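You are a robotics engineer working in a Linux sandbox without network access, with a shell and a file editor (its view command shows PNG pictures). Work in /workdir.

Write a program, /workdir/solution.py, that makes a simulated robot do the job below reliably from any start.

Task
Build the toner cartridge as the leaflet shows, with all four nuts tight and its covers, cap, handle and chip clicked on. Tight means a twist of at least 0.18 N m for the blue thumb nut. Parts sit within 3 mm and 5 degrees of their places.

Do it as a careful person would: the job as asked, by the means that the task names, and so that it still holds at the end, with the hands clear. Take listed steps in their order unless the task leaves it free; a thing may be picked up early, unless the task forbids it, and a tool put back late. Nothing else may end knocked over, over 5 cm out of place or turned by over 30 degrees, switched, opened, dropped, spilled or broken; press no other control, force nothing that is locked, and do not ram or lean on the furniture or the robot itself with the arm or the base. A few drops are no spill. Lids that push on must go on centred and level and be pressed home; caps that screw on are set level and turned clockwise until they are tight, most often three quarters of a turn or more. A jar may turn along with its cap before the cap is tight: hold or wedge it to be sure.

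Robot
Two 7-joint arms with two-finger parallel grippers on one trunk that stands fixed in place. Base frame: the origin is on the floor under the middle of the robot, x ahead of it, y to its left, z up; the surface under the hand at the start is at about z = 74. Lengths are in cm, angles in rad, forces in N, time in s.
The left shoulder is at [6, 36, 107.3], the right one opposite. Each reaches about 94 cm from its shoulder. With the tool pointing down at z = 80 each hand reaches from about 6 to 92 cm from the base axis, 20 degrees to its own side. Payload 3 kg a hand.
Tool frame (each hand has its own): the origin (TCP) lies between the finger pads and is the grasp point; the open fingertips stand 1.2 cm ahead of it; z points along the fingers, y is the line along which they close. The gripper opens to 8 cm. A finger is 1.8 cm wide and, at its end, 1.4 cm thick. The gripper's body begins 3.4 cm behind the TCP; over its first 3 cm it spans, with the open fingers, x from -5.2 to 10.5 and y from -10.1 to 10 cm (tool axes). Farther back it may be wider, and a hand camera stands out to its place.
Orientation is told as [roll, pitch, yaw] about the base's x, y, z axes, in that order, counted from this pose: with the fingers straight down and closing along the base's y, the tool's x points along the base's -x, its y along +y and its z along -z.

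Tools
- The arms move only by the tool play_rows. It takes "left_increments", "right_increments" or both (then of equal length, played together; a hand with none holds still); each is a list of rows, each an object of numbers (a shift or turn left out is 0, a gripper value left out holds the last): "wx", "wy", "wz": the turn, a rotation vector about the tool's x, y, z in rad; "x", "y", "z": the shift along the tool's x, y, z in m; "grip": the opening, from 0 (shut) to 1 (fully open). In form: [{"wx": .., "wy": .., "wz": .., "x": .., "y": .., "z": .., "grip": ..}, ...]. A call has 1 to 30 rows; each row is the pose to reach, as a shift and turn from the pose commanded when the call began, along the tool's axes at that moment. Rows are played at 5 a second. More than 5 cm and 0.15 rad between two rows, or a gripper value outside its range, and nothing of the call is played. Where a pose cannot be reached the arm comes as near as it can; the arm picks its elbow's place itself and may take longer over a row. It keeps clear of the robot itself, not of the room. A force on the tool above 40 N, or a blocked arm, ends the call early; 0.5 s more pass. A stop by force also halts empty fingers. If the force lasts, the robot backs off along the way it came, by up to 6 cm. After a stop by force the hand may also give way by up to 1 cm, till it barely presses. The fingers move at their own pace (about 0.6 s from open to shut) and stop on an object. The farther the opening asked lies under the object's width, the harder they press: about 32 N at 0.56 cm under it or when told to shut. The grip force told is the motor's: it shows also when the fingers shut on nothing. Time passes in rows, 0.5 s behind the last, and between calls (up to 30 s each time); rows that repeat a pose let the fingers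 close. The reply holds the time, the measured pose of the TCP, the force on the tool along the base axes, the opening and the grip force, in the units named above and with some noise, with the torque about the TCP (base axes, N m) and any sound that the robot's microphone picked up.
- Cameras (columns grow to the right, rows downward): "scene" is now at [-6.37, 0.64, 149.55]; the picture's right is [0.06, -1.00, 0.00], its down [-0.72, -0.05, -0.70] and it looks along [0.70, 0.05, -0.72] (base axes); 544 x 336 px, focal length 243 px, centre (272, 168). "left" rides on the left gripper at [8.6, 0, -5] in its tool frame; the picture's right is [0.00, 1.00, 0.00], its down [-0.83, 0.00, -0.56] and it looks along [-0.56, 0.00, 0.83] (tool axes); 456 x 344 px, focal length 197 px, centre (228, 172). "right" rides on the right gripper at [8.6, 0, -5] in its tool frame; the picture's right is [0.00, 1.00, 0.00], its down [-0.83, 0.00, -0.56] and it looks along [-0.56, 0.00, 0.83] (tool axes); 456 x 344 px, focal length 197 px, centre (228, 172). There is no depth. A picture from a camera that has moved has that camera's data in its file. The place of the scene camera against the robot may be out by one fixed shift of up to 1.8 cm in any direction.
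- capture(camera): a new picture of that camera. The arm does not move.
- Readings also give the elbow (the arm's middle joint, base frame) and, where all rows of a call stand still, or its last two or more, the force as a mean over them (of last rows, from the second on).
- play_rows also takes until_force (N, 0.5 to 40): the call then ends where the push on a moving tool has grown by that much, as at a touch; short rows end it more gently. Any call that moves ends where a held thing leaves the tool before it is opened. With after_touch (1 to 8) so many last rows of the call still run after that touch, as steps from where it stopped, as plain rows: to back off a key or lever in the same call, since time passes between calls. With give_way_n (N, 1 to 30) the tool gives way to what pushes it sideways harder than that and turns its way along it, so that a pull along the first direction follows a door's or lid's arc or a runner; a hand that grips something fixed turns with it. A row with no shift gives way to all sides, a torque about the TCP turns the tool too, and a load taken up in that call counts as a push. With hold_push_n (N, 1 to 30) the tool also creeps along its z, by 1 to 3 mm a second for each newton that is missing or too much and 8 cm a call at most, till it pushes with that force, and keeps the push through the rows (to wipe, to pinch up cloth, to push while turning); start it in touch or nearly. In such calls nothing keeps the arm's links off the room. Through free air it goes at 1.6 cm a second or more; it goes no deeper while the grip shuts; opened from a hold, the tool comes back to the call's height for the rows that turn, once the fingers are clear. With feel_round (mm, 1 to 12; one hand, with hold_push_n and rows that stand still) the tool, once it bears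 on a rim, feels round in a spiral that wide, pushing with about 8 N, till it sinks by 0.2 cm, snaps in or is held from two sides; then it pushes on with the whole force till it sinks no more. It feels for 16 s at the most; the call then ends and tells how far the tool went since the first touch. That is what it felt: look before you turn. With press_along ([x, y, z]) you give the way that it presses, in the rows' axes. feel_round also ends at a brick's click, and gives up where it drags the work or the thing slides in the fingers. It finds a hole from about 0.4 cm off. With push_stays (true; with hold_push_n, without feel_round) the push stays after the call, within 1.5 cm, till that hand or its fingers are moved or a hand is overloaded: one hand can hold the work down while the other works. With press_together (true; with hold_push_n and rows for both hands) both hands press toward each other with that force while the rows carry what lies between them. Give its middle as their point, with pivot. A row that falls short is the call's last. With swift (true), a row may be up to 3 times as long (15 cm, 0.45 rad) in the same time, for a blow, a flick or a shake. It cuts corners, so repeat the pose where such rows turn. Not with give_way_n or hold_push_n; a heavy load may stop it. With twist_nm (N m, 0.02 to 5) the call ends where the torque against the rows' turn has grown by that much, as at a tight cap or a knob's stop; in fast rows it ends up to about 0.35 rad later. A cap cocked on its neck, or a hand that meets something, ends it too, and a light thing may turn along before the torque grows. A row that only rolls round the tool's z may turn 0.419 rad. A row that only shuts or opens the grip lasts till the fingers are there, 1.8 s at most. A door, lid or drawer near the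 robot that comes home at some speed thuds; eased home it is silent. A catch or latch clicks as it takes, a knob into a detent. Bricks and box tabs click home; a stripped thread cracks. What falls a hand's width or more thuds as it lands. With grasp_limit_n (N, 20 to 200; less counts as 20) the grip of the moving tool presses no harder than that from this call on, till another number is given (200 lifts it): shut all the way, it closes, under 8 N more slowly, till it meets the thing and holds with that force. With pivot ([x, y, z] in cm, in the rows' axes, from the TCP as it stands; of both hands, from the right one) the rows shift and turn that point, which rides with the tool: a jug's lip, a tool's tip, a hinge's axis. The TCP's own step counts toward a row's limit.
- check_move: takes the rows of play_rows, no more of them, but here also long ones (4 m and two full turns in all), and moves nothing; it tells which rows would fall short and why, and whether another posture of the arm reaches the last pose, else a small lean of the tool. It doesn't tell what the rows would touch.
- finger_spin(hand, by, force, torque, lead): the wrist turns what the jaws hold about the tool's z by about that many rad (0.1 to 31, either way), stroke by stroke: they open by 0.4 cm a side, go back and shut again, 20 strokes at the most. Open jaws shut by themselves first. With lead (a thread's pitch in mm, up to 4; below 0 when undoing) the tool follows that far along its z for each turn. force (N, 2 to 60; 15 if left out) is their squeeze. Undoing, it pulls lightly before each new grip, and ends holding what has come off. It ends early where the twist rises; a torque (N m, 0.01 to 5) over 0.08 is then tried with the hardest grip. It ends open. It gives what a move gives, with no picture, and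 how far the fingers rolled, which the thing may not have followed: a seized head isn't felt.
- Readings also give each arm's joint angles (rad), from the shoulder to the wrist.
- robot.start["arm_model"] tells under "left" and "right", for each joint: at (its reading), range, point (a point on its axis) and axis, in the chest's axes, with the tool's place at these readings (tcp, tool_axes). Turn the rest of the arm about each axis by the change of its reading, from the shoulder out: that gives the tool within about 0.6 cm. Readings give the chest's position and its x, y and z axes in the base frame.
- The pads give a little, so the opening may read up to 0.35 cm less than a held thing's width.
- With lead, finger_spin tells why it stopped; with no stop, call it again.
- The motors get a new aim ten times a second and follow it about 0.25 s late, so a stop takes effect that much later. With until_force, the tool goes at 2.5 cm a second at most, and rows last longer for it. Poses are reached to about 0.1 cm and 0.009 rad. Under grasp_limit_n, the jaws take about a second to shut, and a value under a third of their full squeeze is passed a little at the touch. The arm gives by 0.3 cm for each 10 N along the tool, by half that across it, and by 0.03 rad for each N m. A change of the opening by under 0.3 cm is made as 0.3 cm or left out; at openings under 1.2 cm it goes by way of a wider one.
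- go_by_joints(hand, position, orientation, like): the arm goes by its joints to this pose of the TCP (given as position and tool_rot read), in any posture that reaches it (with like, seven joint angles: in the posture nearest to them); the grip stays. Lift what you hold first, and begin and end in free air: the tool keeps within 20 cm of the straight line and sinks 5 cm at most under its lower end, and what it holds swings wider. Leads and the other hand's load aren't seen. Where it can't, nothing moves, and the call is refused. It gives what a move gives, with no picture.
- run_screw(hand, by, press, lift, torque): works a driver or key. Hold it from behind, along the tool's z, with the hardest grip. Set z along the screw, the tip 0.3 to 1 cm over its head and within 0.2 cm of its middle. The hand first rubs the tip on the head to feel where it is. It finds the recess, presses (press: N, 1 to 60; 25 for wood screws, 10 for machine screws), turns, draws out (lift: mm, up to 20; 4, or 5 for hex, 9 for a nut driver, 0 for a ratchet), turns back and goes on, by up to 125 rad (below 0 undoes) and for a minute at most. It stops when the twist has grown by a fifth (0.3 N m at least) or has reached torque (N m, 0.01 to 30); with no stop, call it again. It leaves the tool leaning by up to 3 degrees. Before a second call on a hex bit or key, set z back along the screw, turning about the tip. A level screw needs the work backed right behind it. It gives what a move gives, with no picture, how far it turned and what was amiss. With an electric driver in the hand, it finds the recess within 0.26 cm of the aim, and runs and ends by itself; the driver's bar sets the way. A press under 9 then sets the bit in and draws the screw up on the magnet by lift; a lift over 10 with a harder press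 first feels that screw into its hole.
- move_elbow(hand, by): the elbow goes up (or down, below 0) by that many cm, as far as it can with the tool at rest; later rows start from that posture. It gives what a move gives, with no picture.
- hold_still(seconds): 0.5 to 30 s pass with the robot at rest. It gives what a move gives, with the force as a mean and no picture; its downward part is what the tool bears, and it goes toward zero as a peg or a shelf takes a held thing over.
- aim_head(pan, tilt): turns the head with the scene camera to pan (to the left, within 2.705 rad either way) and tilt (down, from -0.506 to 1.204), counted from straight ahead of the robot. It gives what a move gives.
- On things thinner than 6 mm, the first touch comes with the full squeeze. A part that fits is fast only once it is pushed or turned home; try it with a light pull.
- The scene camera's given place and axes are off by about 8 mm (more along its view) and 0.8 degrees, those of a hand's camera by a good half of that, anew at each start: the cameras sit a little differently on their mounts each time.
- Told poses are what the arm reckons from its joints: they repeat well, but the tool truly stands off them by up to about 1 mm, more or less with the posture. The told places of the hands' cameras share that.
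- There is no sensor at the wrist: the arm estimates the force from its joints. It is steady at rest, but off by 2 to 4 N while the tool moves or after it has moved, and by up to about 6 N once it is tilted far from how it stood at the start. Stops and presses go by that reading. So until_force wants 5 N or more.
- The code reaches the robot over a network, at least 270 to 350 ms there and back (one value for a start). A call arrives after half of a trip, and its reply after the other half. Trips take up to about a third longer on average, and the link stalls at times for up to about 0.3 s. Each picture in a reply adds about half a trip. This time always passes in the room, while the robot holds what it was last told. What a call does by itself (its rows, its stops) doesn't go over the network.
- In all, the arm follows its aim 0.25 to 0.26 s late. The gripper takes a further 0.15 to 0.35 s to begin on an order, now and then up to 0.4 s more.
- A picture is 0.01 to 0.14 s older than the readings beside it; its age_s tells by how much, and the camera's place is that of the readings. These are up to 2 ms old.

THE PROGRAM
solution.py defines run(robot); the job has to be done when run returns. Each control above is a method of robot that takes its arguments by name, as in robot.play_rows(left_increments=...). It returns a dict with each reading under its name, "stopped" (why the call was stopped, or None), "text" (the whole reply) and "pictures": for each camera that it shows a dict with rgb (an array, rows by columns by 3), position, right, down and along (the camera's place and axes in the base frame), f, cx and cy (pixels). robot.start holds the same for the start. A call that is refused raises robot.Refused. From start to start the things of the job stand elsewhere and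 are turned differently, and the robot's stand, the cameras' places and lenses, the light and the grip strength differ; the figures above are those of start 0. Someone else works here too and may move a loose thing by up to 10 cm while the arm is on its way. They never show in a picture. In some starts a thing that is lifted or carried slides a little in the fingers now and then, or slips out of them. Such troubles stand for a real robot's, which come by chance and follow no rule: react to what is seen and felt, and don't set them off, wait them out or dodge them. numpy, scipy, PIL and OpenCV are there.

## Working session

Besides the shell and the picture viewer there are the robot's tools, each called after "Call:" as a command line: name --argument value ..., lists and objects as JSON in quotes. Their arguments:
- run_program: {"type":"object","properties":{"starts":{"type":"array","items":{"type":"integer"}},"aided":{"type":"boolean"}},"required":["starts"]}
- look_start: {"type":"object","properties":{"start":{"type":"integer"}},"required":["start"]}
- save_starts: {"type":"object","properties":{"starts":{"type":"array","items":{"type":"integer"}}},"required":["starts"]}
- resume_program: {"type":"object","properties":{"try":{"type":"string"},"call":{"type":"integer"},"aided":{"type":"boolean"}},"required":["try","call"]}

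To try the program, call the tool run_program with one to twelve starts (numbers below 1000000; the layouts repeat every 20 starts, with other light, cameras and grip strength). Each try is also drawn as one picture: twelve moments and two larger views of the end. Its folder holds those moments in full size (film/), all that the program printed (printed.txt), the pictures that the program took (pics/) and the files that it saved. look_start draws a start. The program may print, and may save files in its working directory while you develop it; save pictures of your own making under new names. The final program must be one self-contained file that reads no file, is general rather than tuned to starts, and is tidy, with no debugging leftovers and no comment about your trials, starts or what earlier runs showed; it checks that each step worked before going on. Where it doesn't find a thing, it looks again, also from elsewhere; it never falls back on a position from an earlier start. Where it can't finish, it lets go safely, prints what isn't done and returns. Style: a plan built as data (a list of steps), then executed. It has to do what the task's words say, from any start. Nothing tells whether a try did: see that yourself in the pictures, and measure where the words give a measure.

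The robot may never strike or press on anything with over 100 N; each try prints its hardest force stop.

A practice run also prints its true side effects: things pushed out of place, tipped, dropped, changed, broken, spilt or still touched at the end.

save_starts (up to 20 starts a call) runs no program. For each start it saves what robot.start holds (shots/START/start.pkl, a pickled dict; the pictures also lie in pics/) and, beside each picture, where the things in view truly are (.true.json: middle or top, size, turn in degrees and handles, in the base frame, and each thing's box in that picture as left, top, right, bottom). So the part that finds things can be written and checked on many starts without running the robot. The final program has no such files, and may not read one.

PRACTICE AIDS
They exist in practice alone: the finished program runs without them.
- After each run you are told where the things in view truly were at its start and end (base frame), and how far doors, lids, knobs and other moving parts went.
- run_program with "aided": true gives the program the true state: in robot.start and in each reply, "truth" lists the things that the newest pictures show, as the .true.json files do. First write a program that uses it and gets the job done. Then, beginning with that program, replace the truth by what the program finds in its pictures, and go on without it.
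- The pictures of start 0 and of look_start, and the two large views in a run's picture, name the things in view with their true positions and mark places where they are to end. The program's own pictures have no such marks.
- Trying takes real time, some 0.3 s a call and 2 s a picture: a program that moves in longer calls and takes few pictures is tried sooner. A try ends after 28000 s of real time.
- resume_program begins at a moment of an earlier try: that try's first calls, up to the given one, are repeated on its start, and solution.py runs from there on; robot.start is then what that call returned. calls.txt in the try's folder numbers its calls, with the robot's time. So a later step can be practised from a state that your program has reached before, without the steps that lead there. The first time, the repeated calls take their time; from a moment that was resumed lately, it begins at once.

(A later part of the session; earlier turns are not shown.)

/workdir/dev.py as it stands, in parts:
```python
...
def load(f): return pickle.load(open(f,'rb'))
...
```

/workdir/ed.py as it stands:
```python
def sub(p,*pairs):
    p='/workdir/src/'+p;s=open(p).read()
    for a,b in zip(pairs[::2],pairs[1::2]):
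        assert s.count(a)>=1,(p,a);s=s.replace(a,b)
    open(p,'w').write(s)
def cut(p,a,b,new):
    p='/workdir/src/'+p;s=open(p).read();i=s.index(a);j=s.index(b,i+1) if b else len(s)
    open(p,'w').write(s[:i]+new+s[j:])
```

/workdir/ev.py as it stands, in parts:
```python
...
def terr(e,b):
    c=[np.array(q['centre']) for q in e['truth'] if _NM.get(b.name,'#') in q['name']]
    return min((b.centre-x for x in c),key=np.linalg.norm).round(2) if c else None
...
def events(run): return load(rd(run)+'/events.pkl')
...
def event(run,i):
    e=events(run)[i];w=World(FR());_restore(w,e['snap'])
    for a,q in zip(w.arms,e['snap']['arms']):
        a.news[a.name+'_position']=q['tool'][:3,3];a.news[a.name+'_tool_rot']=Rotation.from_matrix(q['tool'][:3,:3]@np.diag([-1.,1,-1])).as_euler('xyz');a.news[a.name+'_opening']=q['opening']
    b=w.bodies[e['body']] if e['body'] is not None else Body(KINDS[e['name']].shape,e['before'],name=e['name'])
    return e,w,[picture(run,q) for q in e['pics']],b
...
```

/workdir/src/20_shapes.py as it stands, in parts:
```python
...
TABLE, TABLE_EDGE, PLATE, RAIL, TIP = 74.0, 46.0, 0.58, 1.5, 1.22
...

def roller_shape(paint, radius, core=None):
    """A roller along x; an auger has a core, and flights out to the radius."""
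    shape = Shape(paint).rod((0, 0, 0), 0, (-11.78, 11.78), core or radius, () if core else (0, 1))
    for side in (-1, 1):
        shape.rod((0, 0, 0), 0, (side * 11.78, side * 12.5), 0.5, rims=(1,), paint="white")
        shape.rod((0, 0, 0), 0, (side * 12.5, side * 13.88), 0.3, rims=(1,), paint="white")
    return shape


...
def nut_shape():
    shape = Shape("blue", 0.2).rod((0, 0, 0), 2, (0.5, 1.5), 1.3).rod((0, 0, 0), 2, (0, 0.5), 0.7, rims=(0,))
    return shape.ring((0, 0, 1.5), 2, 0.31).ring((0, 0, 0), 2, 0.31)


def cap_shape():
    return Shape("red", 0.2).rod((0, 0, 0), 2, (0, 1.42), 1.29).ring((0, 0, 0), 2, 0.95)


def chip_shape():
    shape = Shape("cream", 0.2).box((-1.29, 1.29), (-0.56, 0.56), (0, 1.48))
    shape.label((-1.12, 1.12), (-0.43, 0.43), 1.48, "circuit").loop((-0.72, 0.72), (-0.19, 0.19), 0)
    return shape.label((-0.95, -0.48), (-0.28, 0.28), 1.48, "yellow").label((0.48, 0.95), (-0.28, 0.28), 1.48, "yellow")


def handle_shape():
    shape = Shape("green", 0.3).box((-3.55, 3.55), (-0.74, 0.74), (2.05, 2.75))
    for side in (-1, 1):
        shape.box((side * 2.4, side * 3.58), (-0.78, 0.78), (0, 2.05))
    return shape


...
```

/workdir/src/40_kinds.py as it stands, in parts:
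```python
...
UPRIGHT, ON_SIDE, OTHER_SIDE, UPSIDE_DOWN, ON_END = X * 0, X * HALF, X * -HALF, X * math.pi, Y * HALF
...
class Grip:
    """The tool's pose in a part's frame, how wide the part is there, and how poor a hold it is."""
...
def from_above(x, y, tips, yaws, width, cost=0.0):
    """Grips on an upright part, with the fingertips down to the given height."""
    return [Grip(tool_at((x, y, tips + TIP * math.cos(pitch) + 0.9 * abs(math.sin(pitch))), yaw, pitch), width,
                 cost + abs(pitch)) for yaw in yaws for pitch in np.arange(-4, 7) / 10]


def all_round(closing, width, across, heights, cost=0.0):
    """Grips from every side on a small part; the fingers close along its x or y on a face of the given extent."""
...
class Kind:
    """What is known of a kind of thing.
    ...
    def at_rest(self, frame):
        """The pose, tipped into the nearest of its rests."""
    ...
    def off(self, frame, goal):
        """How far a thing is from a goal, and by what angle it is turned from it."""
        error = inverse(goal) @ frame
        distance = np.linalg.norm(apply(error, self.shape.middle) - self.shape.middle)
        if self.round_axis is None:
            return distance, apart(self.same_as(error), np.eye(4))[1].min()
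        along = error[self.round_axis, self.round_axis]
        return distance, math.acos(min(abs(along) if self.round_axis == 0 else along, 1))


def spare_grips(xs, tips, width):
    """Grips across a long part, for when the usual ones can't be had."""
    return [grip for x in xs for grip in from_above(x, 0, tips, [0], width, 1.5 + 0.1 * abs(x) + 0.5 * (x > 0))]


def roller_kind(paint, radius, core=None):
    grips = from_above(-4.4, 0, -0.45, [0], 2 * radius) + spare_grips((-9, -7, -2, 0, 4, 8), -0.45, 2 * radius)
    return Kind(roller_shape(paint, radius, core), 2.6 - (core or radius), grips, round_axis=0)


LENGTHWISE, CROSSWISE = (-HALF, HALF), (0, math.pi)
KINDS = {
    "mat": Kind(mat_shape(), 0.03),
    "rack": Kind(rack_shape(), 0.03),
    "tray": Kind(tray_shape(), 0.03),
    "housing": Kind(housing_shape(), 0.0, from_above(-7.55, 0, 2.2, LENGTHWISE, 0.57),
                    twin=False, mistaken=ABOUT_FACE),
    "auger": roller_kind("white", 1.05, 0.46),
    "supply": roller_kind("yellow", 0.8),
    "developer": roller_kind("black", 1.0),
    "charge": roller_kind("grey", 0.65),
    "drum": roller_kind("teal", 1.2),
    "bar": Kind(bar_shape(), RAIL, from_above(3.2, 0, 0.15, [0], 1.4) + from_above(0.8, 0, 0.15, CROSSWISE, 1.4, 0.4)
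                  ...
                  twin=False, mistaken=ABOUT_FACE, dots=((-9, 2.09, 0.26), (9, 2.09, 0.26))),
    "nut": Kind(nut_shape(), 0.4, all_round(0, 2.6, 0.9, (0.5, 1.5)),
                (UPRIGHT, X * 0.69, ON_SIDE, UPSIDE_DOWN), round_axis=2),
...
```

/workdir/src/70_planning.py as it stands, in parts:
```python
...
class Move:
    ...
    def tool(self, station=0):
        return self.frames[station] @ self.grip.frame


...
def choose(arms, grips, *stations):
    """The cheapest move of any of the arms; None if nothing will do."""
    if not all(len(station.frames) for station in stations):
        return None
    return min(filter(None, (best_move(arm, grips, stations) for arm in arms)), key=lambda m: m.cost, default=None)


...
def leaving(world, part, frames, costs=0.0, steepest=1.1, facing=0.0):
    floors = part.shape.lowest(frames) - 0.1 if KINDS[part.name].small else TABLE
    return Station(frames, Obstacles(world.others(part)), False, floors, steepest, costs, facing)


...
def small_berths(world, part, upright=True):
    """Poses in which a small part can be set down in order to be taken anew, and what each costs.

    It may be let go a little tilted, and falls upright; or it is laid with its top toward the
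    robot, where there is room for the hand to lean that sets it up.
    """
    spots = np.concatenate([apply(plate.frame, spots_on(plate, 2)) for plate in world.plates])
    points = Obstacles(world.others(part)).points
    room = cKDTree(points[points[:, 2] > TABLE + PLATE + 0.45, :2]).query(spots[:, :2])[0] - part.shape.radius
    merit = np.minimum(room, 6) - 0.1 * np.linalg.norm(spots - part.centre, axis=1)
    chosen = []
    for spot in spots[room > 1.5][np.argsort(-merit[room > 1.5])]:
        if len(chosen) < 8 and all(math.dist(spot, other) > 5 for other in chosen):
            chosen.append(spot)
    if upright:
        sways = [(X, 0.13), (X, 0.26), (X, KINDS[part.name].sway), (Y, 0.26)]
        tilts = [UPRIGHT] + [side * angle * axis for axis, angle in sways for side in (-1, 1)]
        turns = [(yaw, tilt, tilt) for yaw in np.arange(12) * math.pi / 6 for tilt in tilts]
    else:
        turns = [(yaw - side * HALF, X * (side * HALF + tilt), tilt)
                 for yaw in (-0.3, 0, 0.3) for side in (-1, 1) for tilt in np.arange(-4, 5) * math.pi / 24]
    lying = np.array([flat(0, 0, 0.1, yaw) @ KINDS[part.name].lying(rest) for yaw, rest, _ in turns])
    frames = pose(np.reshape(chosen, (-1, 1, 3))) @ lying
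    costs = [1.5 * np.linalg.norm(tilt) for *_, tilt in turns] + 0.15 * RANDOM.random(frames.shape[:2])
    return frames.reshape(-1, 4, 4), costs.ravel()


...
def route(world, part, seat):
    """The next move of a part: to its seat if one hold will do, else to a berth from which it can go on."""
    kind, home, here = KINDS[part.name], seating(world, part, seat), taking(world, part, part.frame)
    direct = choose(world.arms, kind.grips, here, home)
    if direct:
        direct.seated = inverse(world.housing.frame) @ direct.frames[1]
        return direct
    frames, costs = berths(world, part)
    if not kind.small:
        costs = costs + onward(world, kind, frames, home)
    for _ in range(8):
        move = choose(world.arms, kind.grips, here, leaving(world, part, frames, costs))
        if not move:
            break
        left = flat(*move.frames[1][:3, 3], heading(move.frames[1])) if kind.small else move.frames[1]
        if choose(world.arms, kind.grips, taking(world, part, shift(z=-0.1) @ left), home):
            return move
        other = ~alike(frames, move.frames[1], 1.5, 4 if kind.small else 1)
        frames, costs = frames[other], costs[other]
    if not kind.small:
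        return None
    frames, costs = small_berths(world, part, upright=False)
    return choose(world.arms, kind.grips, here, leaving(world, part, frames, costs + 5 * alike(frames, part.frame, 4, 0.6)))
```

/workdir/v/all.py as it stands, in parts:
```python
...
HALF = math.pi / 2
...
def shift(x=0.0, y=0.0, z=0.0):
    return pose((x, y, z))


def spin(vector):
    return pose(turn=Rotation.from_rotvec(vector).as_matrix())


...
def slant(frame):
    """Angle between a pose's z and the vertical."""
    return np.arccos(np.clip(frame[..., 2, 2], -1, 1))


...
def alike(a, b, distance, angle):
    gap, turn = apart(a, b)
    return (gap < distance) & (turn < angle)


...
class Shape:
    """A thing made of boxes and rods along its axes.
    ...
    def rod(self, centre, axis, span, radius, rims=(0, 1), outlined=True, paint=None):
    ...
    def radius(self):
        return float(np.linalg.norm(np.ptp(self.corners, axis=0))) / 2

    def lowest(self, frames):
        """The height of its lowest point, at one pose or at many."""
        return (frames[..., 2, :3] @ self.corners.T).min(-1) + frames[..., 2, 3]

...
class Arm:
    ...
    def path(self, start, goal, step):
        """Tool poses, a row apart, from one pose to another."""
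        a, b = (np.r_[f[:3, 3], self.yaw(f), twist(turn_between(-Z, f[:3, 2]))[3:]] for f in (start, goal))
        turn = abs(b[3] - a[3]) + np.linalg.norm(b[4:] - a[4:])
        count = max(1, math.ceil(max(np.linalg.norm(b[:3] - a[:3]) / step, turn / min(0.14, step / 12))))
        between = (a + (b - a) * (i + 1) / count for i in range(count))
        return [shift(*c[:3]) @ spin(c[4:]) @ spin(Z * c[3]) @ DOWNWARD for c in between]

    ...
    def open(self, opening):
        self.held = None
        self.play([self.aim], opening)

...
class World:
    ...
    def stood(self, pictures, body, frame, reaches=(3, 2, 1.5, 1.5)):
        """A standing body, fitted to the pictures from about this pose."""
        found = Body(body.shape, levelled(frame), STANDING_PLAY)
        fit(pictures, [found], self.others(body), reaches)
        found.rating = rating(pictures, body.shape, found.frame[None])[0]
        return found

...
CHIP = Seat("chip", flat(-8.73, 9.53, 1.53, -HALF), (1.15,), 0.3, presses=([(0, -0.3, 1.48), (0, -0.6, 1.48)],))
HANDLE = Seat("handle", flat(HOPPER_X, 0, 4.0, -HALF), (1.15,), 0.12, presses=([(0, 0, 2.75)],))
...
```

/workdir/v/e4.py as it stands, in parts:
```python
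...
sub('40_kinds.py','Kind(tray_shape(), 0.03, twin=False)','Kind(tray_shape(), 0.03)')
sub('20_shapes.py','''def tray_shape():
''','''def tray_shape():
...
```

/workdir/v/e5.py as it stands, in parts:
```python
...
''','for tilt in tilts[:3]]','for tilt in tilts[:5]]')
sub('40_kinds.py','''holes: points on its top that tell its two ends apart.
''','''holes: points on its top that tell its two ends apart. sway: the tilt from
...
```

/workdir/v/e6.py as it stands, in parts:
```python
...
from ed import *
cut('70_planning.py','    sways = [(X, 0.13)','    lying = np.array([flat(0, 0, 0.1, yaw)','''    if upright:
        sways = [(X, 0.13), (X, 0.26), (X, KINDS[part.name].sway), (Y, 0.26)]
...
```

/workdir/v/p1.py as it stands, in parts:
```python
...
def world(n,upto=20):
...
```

```bash
cd /workdir && export OMP_NUM_THREADS=1 OPENBLAS_NUM_THREADS=1 && cat > v/t1.py <<'EOF'
import sys;sys.path.insert(0,'/workdir')
from ev import *
rng=np.random.default_rng(1);out=[]
for run in sys.argv[1:]:
    for e in events(run):
        if e['kind']!='track': continue
        e,w,ps,b=event(run,e['i']);p=ps[0];f0=b.frame.copy()
        def fitat(f):
            near,wide=(w.stood([p],b,f,(*first,3,2,1.5,1.5)) for first in((),(8,5)))
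            return wide if wide.match>near.match+.02 else near
        g=fitat(f0);bad=[]
        for d in (.8,1.5,3,6):
            a=rng.uniform(0,6.28);f=shift(d*np.cos(a),d*np.sin(a))@f0@spin(Z*rng.normal()*.02*d);h=fitat(f)
            if alike(h.frame,f,.7,.04) and not alike(h.frame,g.frame,.3,.02): bad.append((d,round(h.match,2),round(h.rating,2)))
        out.append((run,e['i'],len(w.mounted),g.match,g.rating,bad,terr(e,g.__class__(b.shape,g.frame,name='housing'))))
import pickle;pickle.dump(out,open(f'v/t1_{sys.argv[1]}.pkl','wb'))
EOF
(python3 v/t1.py 26_45 26_51 & python3 v/t1.py 26_40 26_41; wait); python3 - <<'EOF'
import pickle,numpy as np
o=pickle.load(open('/workdir/v/t1_26_45.pkl','rb'))+pickle.load(open('/workdir/v/t1_26_40.pkl','rb'))
m=np.array([(x[3],x[4]) for x in o]);print(len(o),np.percentile(m,[0,2,10,50,90],axis=0).round(2))
for x in sorted(o,key=lambda x:x[3])[:14]: print(x[:3],round(x[3],2),round(x[4],2),x[5],x[6])
bad=[(b,x[:3],round(x[3],2),round(x[4],2)) for x in o for b in x[5]];print(len(bad))
for b in sorted(bad,key=lambda b:-b[0][1])[:14]: print(b)
EOF
```

```text
176 [[ 0.52 -0.  ]
 [ 0.54  0.04]
 [ 0.58  0.17]
 [ 0.69  0.37]
 [ 0.83  0.56]]
('26_40', 113, 5) 0.52 0.21 [(0.8, 0.51, np.float32(0.28)), (1.5, 0.36, np.float32(0.1)), (3, 0.31, np.float32(0.01)), (6, 0.28, np.float32(-0.08))] [-0.05  0.06  0.13]
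('26_40', 218, 13) 0.52 0.25 [(0.8, 0.25, np.float32(0.02)), (1.5, 0.29, np.float32(-0.03)), (3, 0.33, np.float32(-0.09)), (6, 0.29, np.float32(-0.07))] [0.02 0.09 0.4 ]
('26_40', 215, 13) 0.53 0.4 [(0.8, 0.37, np.float32(0.21)), (1.5, 0.33, np.float32(0.0)), (3, 0.32, np.float32(0.14)), (6, 0.24, np.float32(-0.23))] [0.04 0.1  0.48]
('26_40', 211, 13) 0.54 0.27 [(0.8, 0.38, np.float32(0.07)), (1.5, 0.32, np.float32(0.06)), (3, 0.27, np.float32(-0.15)), (6, 0.31, np.float32(-0.09))] [0.   0.03 0.38]
('26_40', 208, 13) 0.54 0.19 [(0.8, 0.25, np.float32(0.02)), (1.5, 0.43, np.float32(-0.01)), (3, 0.35, np.float32(-0.13)), (6, 0.27, np.float32(-0.12))] [-0.02  0.11  0.39]
('26_45', 136, 13) 0.54 0.46 [(0.8, 0.36, np.float32(0.27)), (1.5, 0.24, np.float32(0.09)), (3, 0.23, np.float32(-0.14)), (6, 0.21, np.float32(-0.05))] [-0.12 -0.01  0.4 ]
('26_40', 205, 13) 0.54 0.31 [(0.8, 0.38, np.float32(-0.13)), (1.5, 0.25, np.float32(-0.06)), (3, 0.31, np.float32(-0.05)), (6, 0.28, np.float32(-0.04))] [-0.07  0.12  0.4 ]
('26_40', 202, 13) 0.55 0.51 [(0.8, 0.31, np.float32(0.16)), (1.5, 0.33, np.float32(0.06)), (3, 0.38, np.float32(0.05)), (6, 0.26, np.float32(-0.12))] [-0.04  0.1   0.4 ]
('26_40', 200, 13) 0.56 0.54 [(0.8, 0.39, np.float32(0.26)), (1.5, 0.25, np.float32(-0.0)), (3, 0.3, np.float32(-0.2)), (6, 0.27, np.float32(-0.16))] [0.03 0.09 0.35]
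('26_40', 214, 13) 0.56 0.24 [(0.8, 0.44, np.float32(0.01)), (1.5, 0.29, np.float32(-0.0)), (3, 0.3, np.float32(-0.09)), (6, 0.2, np.float32(0.0))] [-0.05  0.06  0.4 ]
('26_41', 137, 13) 0.56 0.07 [(0.8, 0.26, np.float32(-0.09)), (1.5, 0.41, np.float32(-0.03)), (3, 0.28, np.float32(0.06)), (6, 0.27, np.float32(-0.03))] [ 0.17 -0.    0.09]
('26_40', 183, 11) 0.56 0.46 [(0.8, 0.45, np.float32(0.35)), (1.5, 0.33, np.float32(-0.11)), (3, 0.27, np.float32(-0.01)), (6, 0.26, np.float32(-0.03))] [ 0.13 -0.27  0.41]
('26_40', 173, 10) 0.56 0.42 [(0.8, 0.45, np.float32(0.25)), (1.5, 0.37, np.float32(0.1)), (3, 0.3, np.float32(-0.17)), (6, 0.28, np.float32(-0.25))] [0.07 0.1  0.26]
('26_40', 199, 13) 0.57 0.44 [(0.8, 0.41, np.float32(0.25)), (1.5, 0.43, np.float32(0.06)), (3, 0.31, np.float32(-0.08)), (6, 0.28, np.float32(-0.16))] [-0.04  0.17  0.34]
681
((0.8, 0.77, np.float32(0.09)), ('26_41', 71, 6), 0.76, np.float32(0.15))
((0.8, 0.75, np.float32(0.19)), ('26_45', 64, 6), 0.74, np.float32(0.19))
((0.8, 0.75, np.float32(0.29)), ('26_45', 81, 8), 0.87, np.float32(0.31))
((1.5, 0.74, np.float32(0.31)), ('26_45', 14, 1), 0.8, np.float32(0.34))
((0.8, 0.74, np.float32(0.2)), ('26_40', 85, 5), 0.84, np.float32(0.25))
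((0.8, 0.73, np.float32(0.29)), ('26_45', 51, 5), 0.71, np.float32(0.31))
((0.8, 0.73, np.float32(0.12)), ('26_41', 60, 6), 0.76, np.float32(0.12))
((0.8, 0.72, np.float32(0.07)), ('26_45', 67, 6), 0.76, np.float32(0.09))
((0.8, 0.72, np.float32(0.34)), ('26_40', 101, 5), 0.82, np.float32(0.45))
((1.5, 0.71, np.float32(0.37)), ('26_40', 33, 0), 0.78, np.float32(0.47))
((1.5, 0.7, np.float32(0.23)), ('26_45', 81, 8), 0.87, np.float32(0.31))
((0.8, 0.69, np.float32(0.14)), ('26_40', 125, 6), 0.79, np.float32(0.14))
((1.5, 0.68, np.float32(0.3)), ('26_40', 7, 0), 0.88, np.float32(0.37))
((0.8, 0.68, np.float32(0.36)), ('26_40', 80, 5), 0.83, np.float32(0.53))
```

```bash
cd /workdir && for d in runs/025* runs/026*; do echo $d; grep -A1 -E " holds " $d/log.txt | grep -v "^--" | grep -E "holds|check_hold" | sed -E 's/^\[([0-9]+) ([0-9]+)\] */\1 /; s/, /,/g; s/-0\.0([],])/0\1/g; s/([[,])0\.0([],])/\10\2/g; s/([[,-])0\./\1./g; s/check_hold (#[0-9]+ [a-z]+).*/   -> \1/' | cut -c1-120; done | head -170
```

```text
runs/025_start46
runs/026_start40
22 holds  n1 kept 0.56[.03,.12,-.09] best 0.81[.04,.36,.41] d[-.24,.02,.5][0,-.04,0] 
24 holds #4 n2 kept 0.87[.04,.12,-.04] best 0.99[.17,-1.7,.06] d[1.83,.05,.08][0,.01,-.01] 
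25    -> #3 auger
29 holds  n1 kept 0.59[-.03,.15,-.22] best 0.75[.07,-1.02,-.04] d[1.17,.05,.19][0,.22,.01] 
31 holds #9 n2 kept 0.94[-.02,.15,-.16] best 1.07[.06,-1.5,-.48] d[1.64,.02,-.34][0,-.07,-.01] 
32    -> #8 auger
39 holds #12 n2 kept 0.90[.1,-1.5,-.57] best 0.95[.14,-1.49,-.6] d[0,.05,-.03][0,-.02,0] 
40    -> #11 auger
45 holds  n1 kept 0.69[.01,-1.46,-.54] best 0.81[0,-.06,-.61] d[-1.41,.04,-.07][0,.01,0] 
47 holds #17 n2 kept 0.83[.01,-1.46,-.48] best 0.97[.06,-2.57,.59] d[1.1,0,1.08][0,.2,0] 
48    -> #16 auger
61 holds  n1 kept 0.52[-.24,6.21,.24] best 0.70[-.31,7.45,.61] d[-1.24,-.03,.36][0,.07,-.01] 
63 holds #21 n2 kept 0.74[-.24,6.32,.22] best 0.94[-.33,6.75,.26] d[-.43,-.07,.03][0,.03,.02] 
64    -> #20 auger
70 holds  n1 kept 0.46[-.28,6.3,-.4] best 0.99[-.21,4.15,-3.25] d[2.15,-.02,-2.85][0,.44,0] 
72 holds #26 n2 kept 0.63[-.28,6.3,-.29] best 0.82[-.3,7.69,.25] d[-1.38,.03,.55][0,.01,0] 
73    -> #25 auger
89 holds  n1 kept 0.50[.06,.12,-.11] best 0.89[.02,.66,1.34] d[.56,.02,1.45][0,.08,0] 
91 holds #32 n2 kept 0.59[.07,.12,-.08] best 0.98[-.03,2.4,1.29] d[2.3,.01,1.36][0,.09,0] 
92    -> #31 auger
96 holds  n1 kept 0.65[.03,.13,-.03] best 0.97[-.06,.33,-.08] d[.2,.08,-.04][0,-.05,0] 
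98 holds #37 n2 kept 0.71[.03,.12,-.02] best 0.93[-.06,2.03,.86] d[1.91,.02,.87][0,.05,-.01] 
99    -> #36 auger
136 holds  n1 kept 1.09[.03,-.02,-.2] best 1.22[.01,.01,-.63] d[-.03,-.01,-.43][0,.04,0] 
138 holds #50 n2 kept 1.13[.02,-.01,-.24] best 1.25[.05,.01,.02] d[-.02,.02,.27][0,-.01,0] 
139    -> #49 developer
144 holds  n1 kept 0.95[-.06,.02,0] best 1.15[-.02,.07,-.9] d[-.06,.03,-.91][0,.04,0] 
146 holds #55 n2 kept 0.98[-.05,.07,.04] best 1.16[-.04,.03,-1.37] d[.04,0,-1.42][0,.01,0] 
147    -> #54 developer
162 holds  n1 kept 0.95[.05,.13,-.32] best 1.14[.11,.05,-.53] d[.08,.03,-.21][0,-.01,0] 
164 holds #60 n2 kept 1.29[.05,.06,-.25] best 1.42[.04,.07,-.06] d[0,.02,.19][0,.01,0] 
165    -> #59 charge
184 holds  n1 kept 0.73[-.03,.13,-.27] best 1.17[-.07,.07,-.28] d[.06,-.04,-.01][0,-.01,0] 
186 holds #69 n2 kept 1.19[-.02,.13,-.16] best 1.39[-.05,.1,-.03] d[.03,-.03,.13][0,.0,0] 
187    -> #68 drum
208 holds  n1 kept 1.14[.04,-.01,-.03] best 1.51[.51,.03,-1.46] d[.38,.02,-1.42][.01,.26,0] 
210 holds #78 n2 kept 1.17[.01,-.01,0] best 1.29[.03,.02,-1.02] d[-.04,.02,-1.01][0,.14,0] 
211    -> #77 bar
213 holds  n1 kept 1.28[.16,-.03,-1.02] best 1.38[1.49,.04,-1.01] d[1.31,.03,.01][0,.05,0] 
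213    -> #79 bar
225 holds  n1 kept 1.33[.13,0,-1.09] best 1.54[.17,0,-1.23] d[.04,-.01,-.15][-.01,.02,0] 
227 holds #87 n2 kept 0.83[.11,0,-1.1] best 1.23[.02,-.01,-.64] d[-.07,-.01,.46][0,-.06,0] 
228    -> #86 bar
233 holds  n1 kept 0.91[-.03,.05,-.66] best 1.39[.92,.17,-1.3] d[.93,.08,-.64][0,.04,0] 
235 holds #90 n2 kept 0.86[-.03,.05,-.64] best 1.10[-.3,.07,-1.05] d[-.29,.04,-.41][-.01,.05,-.01] 
236    -> #89 bar
238 holds  n1 kept 1.21[-.23,.05,-1.06] best 1.50[-.09,.03,-1.15] d[.09,-.03,-.09][0,.11,-.01] 
240 holds #92 n2 kept 1.04[-.21,.05,-1.07] best 1.25[-.13,.07,-1.15] d[.03,.01,-.08][0,.11,-.01] 
241    -> #91 bar
254 holds #100 n2 kept 1.02[.03,.12,-1.06] best 1.02[.03,.12,-1.06] d[0,.0,0][0,0,0] 
255    -> #99 bar
280 holds  n1 kept 1.46[-.02,.04,.11] best 1.83[-.01,.05,-.02] d[0,.01,-.13][0,.02,0] 
282 holds #110 n2 kept 1.85[-.07,.14,-.07] best 1.88[-.06,.16,-.1] d[.02,.01,-.03][0,0,.0] 
283    -> #109 bar
310 holds  n1 kept 1.18[.02,0,-.16] best 1.42[.02,0,-.11] d[.01,0,.05][0,-.01,0] 
312 holds #122 n2 kept 1.38[.02,.09,-.06] best 1.43[-.06,.08,.01] d[-.08,-.01,.07][0,.01,0] 
313    -> #121 bar
342 holds #134 n2 kept 1.52[-.01,-.06,.04] best 1.56[-.07,-.05,.05] d[-.01,-.05,.02][.01,0,.01] 
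343    -> #133 lid
377 holds #143 n2 kept 2.04[.04,.04,-.07] best 2.05[.04,.05,-.08] d[-.01,0,-.01][0,0,0] 
378    -> #142 metering
408 holds  n1 kept 1.39[-.01,.11,.11] best 1.55[.01,.07,-.05] d[.03,.03,-.17][.02,.01,0] 
410 holds #155 n2 kept 1.79[-.01,.11,.03] best 1.79[-.01,.11,.03] d[0,.0,0][0,0,0] 
411    -> #154 metering
435 holds #165 n2 kept 1.70[.03,.1,-.07] best 1.75[.05,.1,-.08] d[0,-.02,-.01][0,.01,0] 
436    -> #164 nut
runs/026_start41
40 holds  n1 kept 0.76[.02,-.11,-.1] best 0.87[-.01,-1.52,.41] d[1.41,.03,.52][0,-.02,0] 
42 holds #9 n2 kept 0.95[.03,-.11,-.07] best 1.05[-.05,-1.57,.02] d[1.46,-.02,.09][0,.01,0] 
43    -> #8 auger
82 holds  n1 kept 1.22[0,-.01,0] best 1.33[.21,3.29,-.41] d[-3.3,0,-.44][0,.01,0] 
84 holds #22 n2 kept 1.21[0,-.01,-.11] best 1.21[0,-.01,-.11] d[0,0,.0][0,0,0] 
85    -> #21 developer
150 holds  n1 kept 1.48[-.05,.06,-.07] best 1.58[-.03,.06,-.08] d[.02,0,-.01][0,.0,0] 
150    -> #46 bar
498 holds  n1 kept 1.76[.01,-.03,-.09] best 1.86[.02,-.03,-.08] d[.02,.02,.01][.02,-.01,0] 
498    -> #146 cap
528 holds  n1 kept 1.44 best 1.85 d[0,-.62,-.28][-.2,0,0] 
530 holds #155 n2 kept 1.62 best 1.75 d[-.03,-.13,-.07][-.04,0,0] 
531    -> #154 handle
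runs/026_start45
23 holds  n1 kept 0.63[-.05,-.14,.08] best 0.74[-.08,-.38,.25] d[.25,-.01,.18][0,.08,-.01] 
25 holds #4 n2 kept 0.99[-.04,-.09,-.01] best 1.00[-.04,.13,.02] d[-.21,-.02,.04][0,0,0] 
26    -> #3 auger
30 holds  n1 kept 0.69[-.06,-.09,.08] best 0.80[-.29,-2.14,1.03] d[2.05,.01,.96][0,-.06,.01] 
32 holds #9 n2 kept 1.00[-.06,-.05,.08] best 1.00[-.06,-.05,.08] d[0,0,0][0,0,0] 
33    -> #8 auger
49 holds  n1 kept 1.21[-.11,-.09,-.11] best 1.50[-.09,.03,-.1] d[-.12,0,.02][0,0,0] 
49    -> #13 supply
68 holds  n1 kept 1.07[-.06,.06,-.07] best 1.20[-.08,.06,-.5] d[0,-.02,-.44][0,.02,0] 
70 holds #22 n2 kept 0.91[-.05,0,-.11] best 1.18[-.04,.06,.03] d[-.06,.01,.14][0,-.01,0] 
71    -> #21 developer
75 holds  n1 kept 1.11[-.05,.04,.15] best 1.29[-.05,.09,-.68] d[-.04,0,-.84][0,.06,0] 
77 holds #27 n2 kept 1.28[-.05,.06,.14] best 1.28[-.05,.06,.14] d[0,.0,0][0,0,0] 
78    -> #26 developer
94 holds  n1 kept 1.14[.03,0,-.32] best 1.34[-.02,0,-.14] d[0,-.03,.18][0,-.01,0] 
96 holds #32 n2 kept 1.13[.03,-.01,-.29] best 1.51[.01,0,-.02] d[-.01,.01,.27][0,-.02,0] 
97    -> #31 charge
118 holds  n1 kept 1.17[-.13,.05,-.23] best 1.25[-.11,.04,-.04] d[.01,.02,.19][0,-.02,0] 
118    -> #40 drum
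364 holds  n1 kept 0.43[-.06,-.01,.25] best 1.64[.12,-.03,-.18] d[-.01,.18,-.44][.01,0,0] 
368 holds  n1 kept 1.59[.18,.03,-.12] best 1.70[.14,.01,-.1] d[.02,-.03,.02][0,0,0] 
368    -> #117 nut
643 holds  n1 kept 1.07 best 1.23 d[.05,-.32,.19][-.41,0,-.01] 
645 holds #165 n2 kept 1.38 best 1.38 d[0,0,0][0,0,0] 
646    -> #164 handle
runs/026_start51
35 holds  n1 kept 0.75[-.05,-.08,-.1] best 0.91[-.05,-.56,.69] d[.48,-.01,.79][0,.21,-.01] 
37 holds #5 n2 kept 0.94[-.05,-.08,-.03] best 1.00[.05,-1.72,-.66] d[1.63,.03,-.64][0,0,.0] 
38    -> #4 auger
45 holds  n1 kept 0.68[-.01,-.12,-.12] best 1.13[.02,-.5,-2.61] d[.39,.02,-2.49][0,.51,0] 
47 holds #10 n2 kept 0.90[0,-.12,-.05] best 1.00[.05,-1.67,.13] d[1.55,-.02,.18][0,-.03,0] 
48    -> #9 auger
85 holds  n1 kept 1.16[-.08,-.06,-.13] best 1.34[-.1,-.07,-.53] d[.01,-.02,-.39][0,.03,0] 
87 holds #23 n2 kept 1.17[-.07,-.04,-.04] best 1.17[-.07,-.04,-.04] d[0,0,0][0,0,0] 
88    -> #22 developer
131 holds  n1 kept 0.95[.07,.04,.03] best 1.08[.07,.07,-.06] d[.03,.02,-.09][0,.0,0] 
131    -> #40 charge
158 holds  n1 kept 1.04[-.06,.07,-.1] best 1.13[-.07,-.04,-.47] d[.11,-.02,-.37][0,-.03,-.01] 
158    -> #52 drumgrep: runs/025_start46/log.txt: No such file or directory
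```

```bash
cd /workdir && cat > v/mv.py <<'EOF'
import glob,pickle,numpy as np,os
# truth jumps of things that were not handled
for d in sorted(glob.glob('/workdir/runs/0[12]*')):
    f=d+'/events.pkl'
    if not os.path.exists(f): continue
    try: ev=pickle.load(open(f,'rb'))
    except Exception as e: print(d,e);continue
    for e in ev:
        if e['kind']=='refind' and 'after' in e and e['name']!='chip':
            dd=np.linalg.norm(e['after'][:2,3]-e['before'][:2,3])
            if dd>2.0: print(os.path.basename(d),e['i'],e['n'],e['name'],e['before'][:3,3].round(1),e['after'][:3,3].round(1))
EOF
python3 v/mv.py | head -50; grep -h "did not close\|slipped" runs/0[12]*/printed.txt | sort | uniq -c
```

```text
      1   the chip slipped out of the fingers
      3   the fingers did not close on the auger
      1   the fingers did not close on the chip
      1   the fingers did not close on the metering
      1   the handle slipped out of the fingers
      1   the lid slipped out of the fingers
      2   the metering slipped out of the fingers
      1   the nut slipped out of the fingersTraceback (most recent call last):
  File "/workdir/v/mv.py", line 11, in <module>
    if dd>2.0: print(os.path.basename(d),e['i'],e['n'],e['name'],e['before'][:3,3].round(1),e['after'][:3,3].round(1))
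                                         ~^^^^^
KeyError: 'i'
```

```bash
cd /workdir && sed -i "s/e\['i'\]/e.get('i')/" v/mv.py && python3 v/mv.py | head -50; grep -l "did not close" runs/0[12]*/printed.txt
```

```text
017_start20 None 32 auger [64.1 51.3 77.1] [67.3 51.6 76.8]
017_start20 None 86 auger [69.3  7.7 78.5] [66.   7.1 78.5]
017_start22 None 28 auger [64.3 56.2 76.5] [67.6 56.1 76.8]
017_start22 None 44 auger [69.1 12.6 78.1] [65.7 13.3 78.6]
017_start24 None 34 auger [66.6 46.5 77. ] [69.8 46.9 76.3]
017_start24 None 52 auger [69.8 46.9 76.5] [66.4 46.4 77.5]
017_start24 None 62 auger [66.4 46.4 77.5] [63.8 45.9 76.9]
017_start24 None 110 auger [63.2 45.2 78.1] [60.2 44.7 77.4]
017_start24 None 125 auger [62.4 26.7 76.4] [70.6 34.2 77.6]
017_start243 None 33 auger [65.8  4.8 75.9] [65.9  0.2 76.3]
018_start21 10 50 auger [75.5 -8.6 78.1] [68.9 -7.8 78.6]
018_start21 15 66 auger [68.9 -7.8 78.7] [66.5 -7.3 78. ]
018_start21 24 92 auger [87.2 -8.5 76.7] [ 89.6 -15.   74.7]
018_start243 14 80 auger [67.6 50.  79.4] [63.5 50.2 76.8]
019_start21 4 37 lid [70.  -8.3 75. ] [ 68.2 -11.1  77.8]
019_start28 116 306 metering [72.   6.2 77.7] [69.8  6.6 77. ]
021_start43 93 390 cap [52.6 -3.9 74.4] [56.3  0.3 74.5]
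021_start46 59 194 housing [72.3  4.1 74. ] [74.2  7.  73.9]
021_start46 86 322 handle [52.6  3.  75.3] [50.9  4.4 75.4]
021_start46 92 356 housing [74.4  6.5 73.9] [70.4  4.2 74.2]
021_start53 27 81 bar [68.8 14.6 77.5] [66.2 14.8 77.8]
026_start40 19 54 auger [67.   7.7 75.8] [66.8 15.4 78.1]
026_start40 28 79 auger [67.1  7.7 75.8] [67.3  1.4 77.5]
026_start45 106 321 nut [68.8 22.5 75. ] [68.2 25.2 73.9]
026_start45 163 638 handle [61.7  7.6 75. ] [55.4  8.1 74.5]
runs/017_start24/printed.txt
runs/019_start28/printed.txt
runs/021_start46/printed.txt
```

```bash
cd /workdir && cat > v/e1.py <<'EOF'
import sys;sys.path.insert(0,'/workdir')
from ed import *
# ---- shapes and kinds
sub('20_shapes.py','''def roller_shape(paint, radius, core=None):
    """A roller along x; an auger has a core, and flights out to the radius."""
    shape = Shape(paint).rod((0, 0, 0), 0, (-11.78, 11.78), core or radius, () if core else (0, 1))
''','''def roller_shape(paint, radius):
    """A roller along x, with a collar and an axle at each end."""
    shape = Shape(paint).rod((0, 0, 0), 0, (-11.78, 11.78), radius, (0, 1) if radius > 0.5 else ())
''')
cut('40_kinds.py','def roller_kind','LENGTHWISE, CROSSWISE','''def lying_grips(z, width, half):
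    """Grips on the top and the foot of a small part that lies on its side, to move it to a freer place."""
    return [Grip(shift(z=z) @ spin(-rest) @ grip.frame, width, grip.cost + 1)
            for rest in (ON_SIDE, OTHER_SIDE) for grip in from_above(0, 0, 0.15 - half, (0, math.pi), width)]


def roller_kind(paint, radius, width):
    """The auger is seen by its core and held by its flights, so the width is told apart from the radius."""
    grips = from_above(-4.4, 0, -0.45, [0], width) + spare_grips((-9, -7, -2, 0, 4, 8), -0.45, width)
    return Kind(roller_shape(paint, radius), 2.6 - radius, grips, round_axis=0)


''')
sub('40_kinds.py','roller_kind("white", 1.05, 0.46)','roller_kind("white", 0.42, 2.1)','roller_kind("yellow", 0.8)','roller_kind("yellow", 0.78, 1.6)',
 'roller_kind("black", 1.0)','roller_kind("black", 0.95, 2.0)','roller_kind("grey", 0.65)','roller_kind("grey", 0.59, 1.3)','roller_kind("teal", 1.2)','roller_kind("teal", 1.12, 2.4)')
cut('40_kinds.py','    "nut": Kind(',None,'''    "nut": Kind(nut_shape(), 0.4, all_round(0, 2.6, 0.9, (0.5, 1.5)) + lying_grips(0.75, 1.5, 1.3),
                (UPRIGHT, X * 0.69, ON_SIDE, UPSIDE_DOWN), round_axis=2),
    "cap": Kind(cap_shape(), 0.4, all_round(0, 2.58, 0.9, (0, 1.42)) + lying_grips(0.71, 1.42, 1.29),
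                (UPRIGHT, X * 0.35, ON_SIDE, UPSIDE_DOWN), round_axis=2),
    "chip": Kind(chip_shape(), 0.4,
                 all_round(0, 2.58, 1.12, (0, 1.48)) + all_round(1, 1.12, 2.58, (0, 1.48))
                 + lying_grips(0.74, 1.48, 0.56), (UPRIGHT, ON_SIDE, OTHER_SIDE, UPSIDE_DOWN, ON_END),
                 mistaken=spin(UPSIDE_DOWN), dots=((0, 0, 1.48),)),
    "handle": Kind(handle_shape(), 0.4,
                   from_above(0, 0, 1.3, CROSSWISE, 1.48) + all_round(0, 7.16, 1.56, (0.6, 2.75))
                   + lying_grips(2.4, 0.7, 0.78), (UPRIGHT, ON_SIDE, OTHER_SIDE, UPSIDE_DOWN), sway=0.2),
}
''')
sub('40_kinds.py','''        return distance, math.acos(min(abs(along) if self.round_axis == 0 else along, 1))
''','''        return distance, math.acos(min(abs(along) if self.round_axis == 0 else along, 1))

    def travel(self, frame, goal):
        """About how far the ends of a thing move between two poses."""
        distance, angle = self.off(frame, goal)
        return distance + angle * self.shape.radius
''')
# ---- planning
sub('70_planning.py','''    else:
        turns = [(yaw - side * HALF, X * (side * HALF + tilt), tilt)
                 for yaw in (-0.3, 0, 0.3) for side in (-1, 1) for tilt in np.arange(-4, 5) * math.pi / 24]
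''','''    else:
        turns = [(yaw - side * HALF, X * (side * HALF + tilt), tilt)
                 for yaw in (-0.3, 0, 0.3) for side in (-1, 1) for tilt in np.arange(-4, 5) * math.pi / 24]
        turns += [(side * HALF, UPSIDE_DOWN, math.pi) for side in (-1, 1)]
''','''    return choose(world.arms, kind.grips, here, leaving(world, part, frames, costs + 5 * alike(frames, part.frame, 4, 0.6)))
''','''    costs = costs + 9 * alike(frames, part.frame, 4, 0.6)
    return choose(world.arms, kind.grips, here, leaving(world, part, frames, costs))
''')
EOF
python3 v/e1.py && python3 build.py && export OMP_NUM_THREADS=1 OPENBLAS_NUM_THREADS=1 && cat dev.py | head -20 && cat > v/q1.py <<'EOF'
import sys;sys.path.insert(0,'/workdir')
from ev import *
np.set_printoptions(precision=2,suppress=True,linewidth=160)
for i,seat in((152,CHIP),(144,HANDLE)):
    e,w,ps,b=event('26_41',i);b.frame=e['after']
    for k in range(4):
        t=time.process_time();m=route(w,b,seat)
        print(b.name,m and (m.arm.name,m.seated is not None,round(m.cost,2),m.grip.width,m.tool()[:3,3],m.frames[1][:3,3],slant(m.frames[1]).round(2),[round(math.pi-slant(m.tool(j)),2) for j in(0,1)]),round(time.process_time()-t,1))
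        if not m or m.seated is not None: break
        b.frame=KINDS[b.name].at_rest(m.frames[1]);b.frame=shift(z=TABLE+PLATE-b.shape.lowest(b.frame))@b.frame
EOF
python3 v/q1.py
```

```text
2114 lines
import glob,pickle,sys,os,time
def source(upto=99):
    return ''.join(open(f).read() for f in sorted(glob.glob('/workdir/src/[0-9]*.py')) if int(os.path.basename(f)[:2])<=upto)
exec(compile(source(),'/workdir/v/all.py','exec'));open('/workdir/v/all.py','w').write(source())
np.set_printoptions(precision=3,suppress=True,linewidth=170)
def load(f): return pickle.load(open(f,'rb'))
def overlay(pic,bodies,others=(),s=2,gam=0.7,crop=None,flip=True,pad=15):
    im=cv2.resize((255*(pic.rgb/255)**gam).astype(np.uint8)[:,:,::-1],None,fx=s,fy=s,interpolation=cv2.INTER_CUBIC);allp=[]
    for b in bodies:
        rest=[(c.shape,c.frame) for c in bodies if c is not b]+list(others)
        pts,px,n=pic.edges_of(b.shape,b.frame,rest);allp.append(px)
        e,st=pic.nearest_edges(px,n,1.5)
        for p,ee,ss in zip(px,e,st):
            cv2.circle(im,(int((p[0]*s-.5)*16),int((p[1]*s-.5)*16)),12 if s<3 else 18,(0,255,0) if abs(ee)<.7 and ss>4 else (0,0,255),-1,cv2.LINE_AA,4)
    if crop=='auto':
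        a=np.concatenate(allp)
        crop=(*np.maximum(a.min(0)-pad,0),*(a.max(0)+pad)) if len(a) else (0,0,50,50)
    if crop is not None: c=[int(x*s) for x in crop];im=im[c[1]:c[3],c[0]:c[2]]
    return np.ascontiguousarray(im[::-1,::-1] if flip else im)
def tile(ims,out,cols=1):
chip ('right', False, np.float64(2.83), 1.48, array([ 62.17, -19.83,  75.82]), array([57.8 ,  1.91, 75.17]), np.float64(1.57), [np.float64(0.0), np.float64(0.0)]) 1.0
chip ('right', False, np.float64(4.04), 2.58, array([56.84,  2.21, 76.11]), array([56.95,  2.38, 74.83]), np.float64(0.4), [np.float64(0.26), np.float64(0.91)]) 0.3
chip ('right', True, np.float64(1.38), 2.58, array([56.89,  2.48, 76.32]), array([67.38,  1.55, 75.77]), np.float64(0.0), [np.float64(0.0), np.float64(0.0)]) 0.0
handle ('right', False, np.float64(2.64), 0.7, array([55.88, -9.13, 75.89]), array([ 58.42, -12.27,  75.39]), np.float64(1.57), [np.float64(0.0), np.float64(0.0)]) 2.6
handle ('right', False, np.float64(2.95), 7.16, array([ 56.59, -12.27,  76.43]), array([ 56.96, -12.11,  74.71]), np.float64(0.13), [np.float64(0.52), np.float64(0.92)]) 0.8
handle ('right', True, np.float64(0.64), 7.16, array([ 57.05, -12.27,  76.75]), array([70.22, -8.13, 78.06]), np.float64(0.0), [np.float64(0.0), np.float64(0.0)]) 0.0
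```

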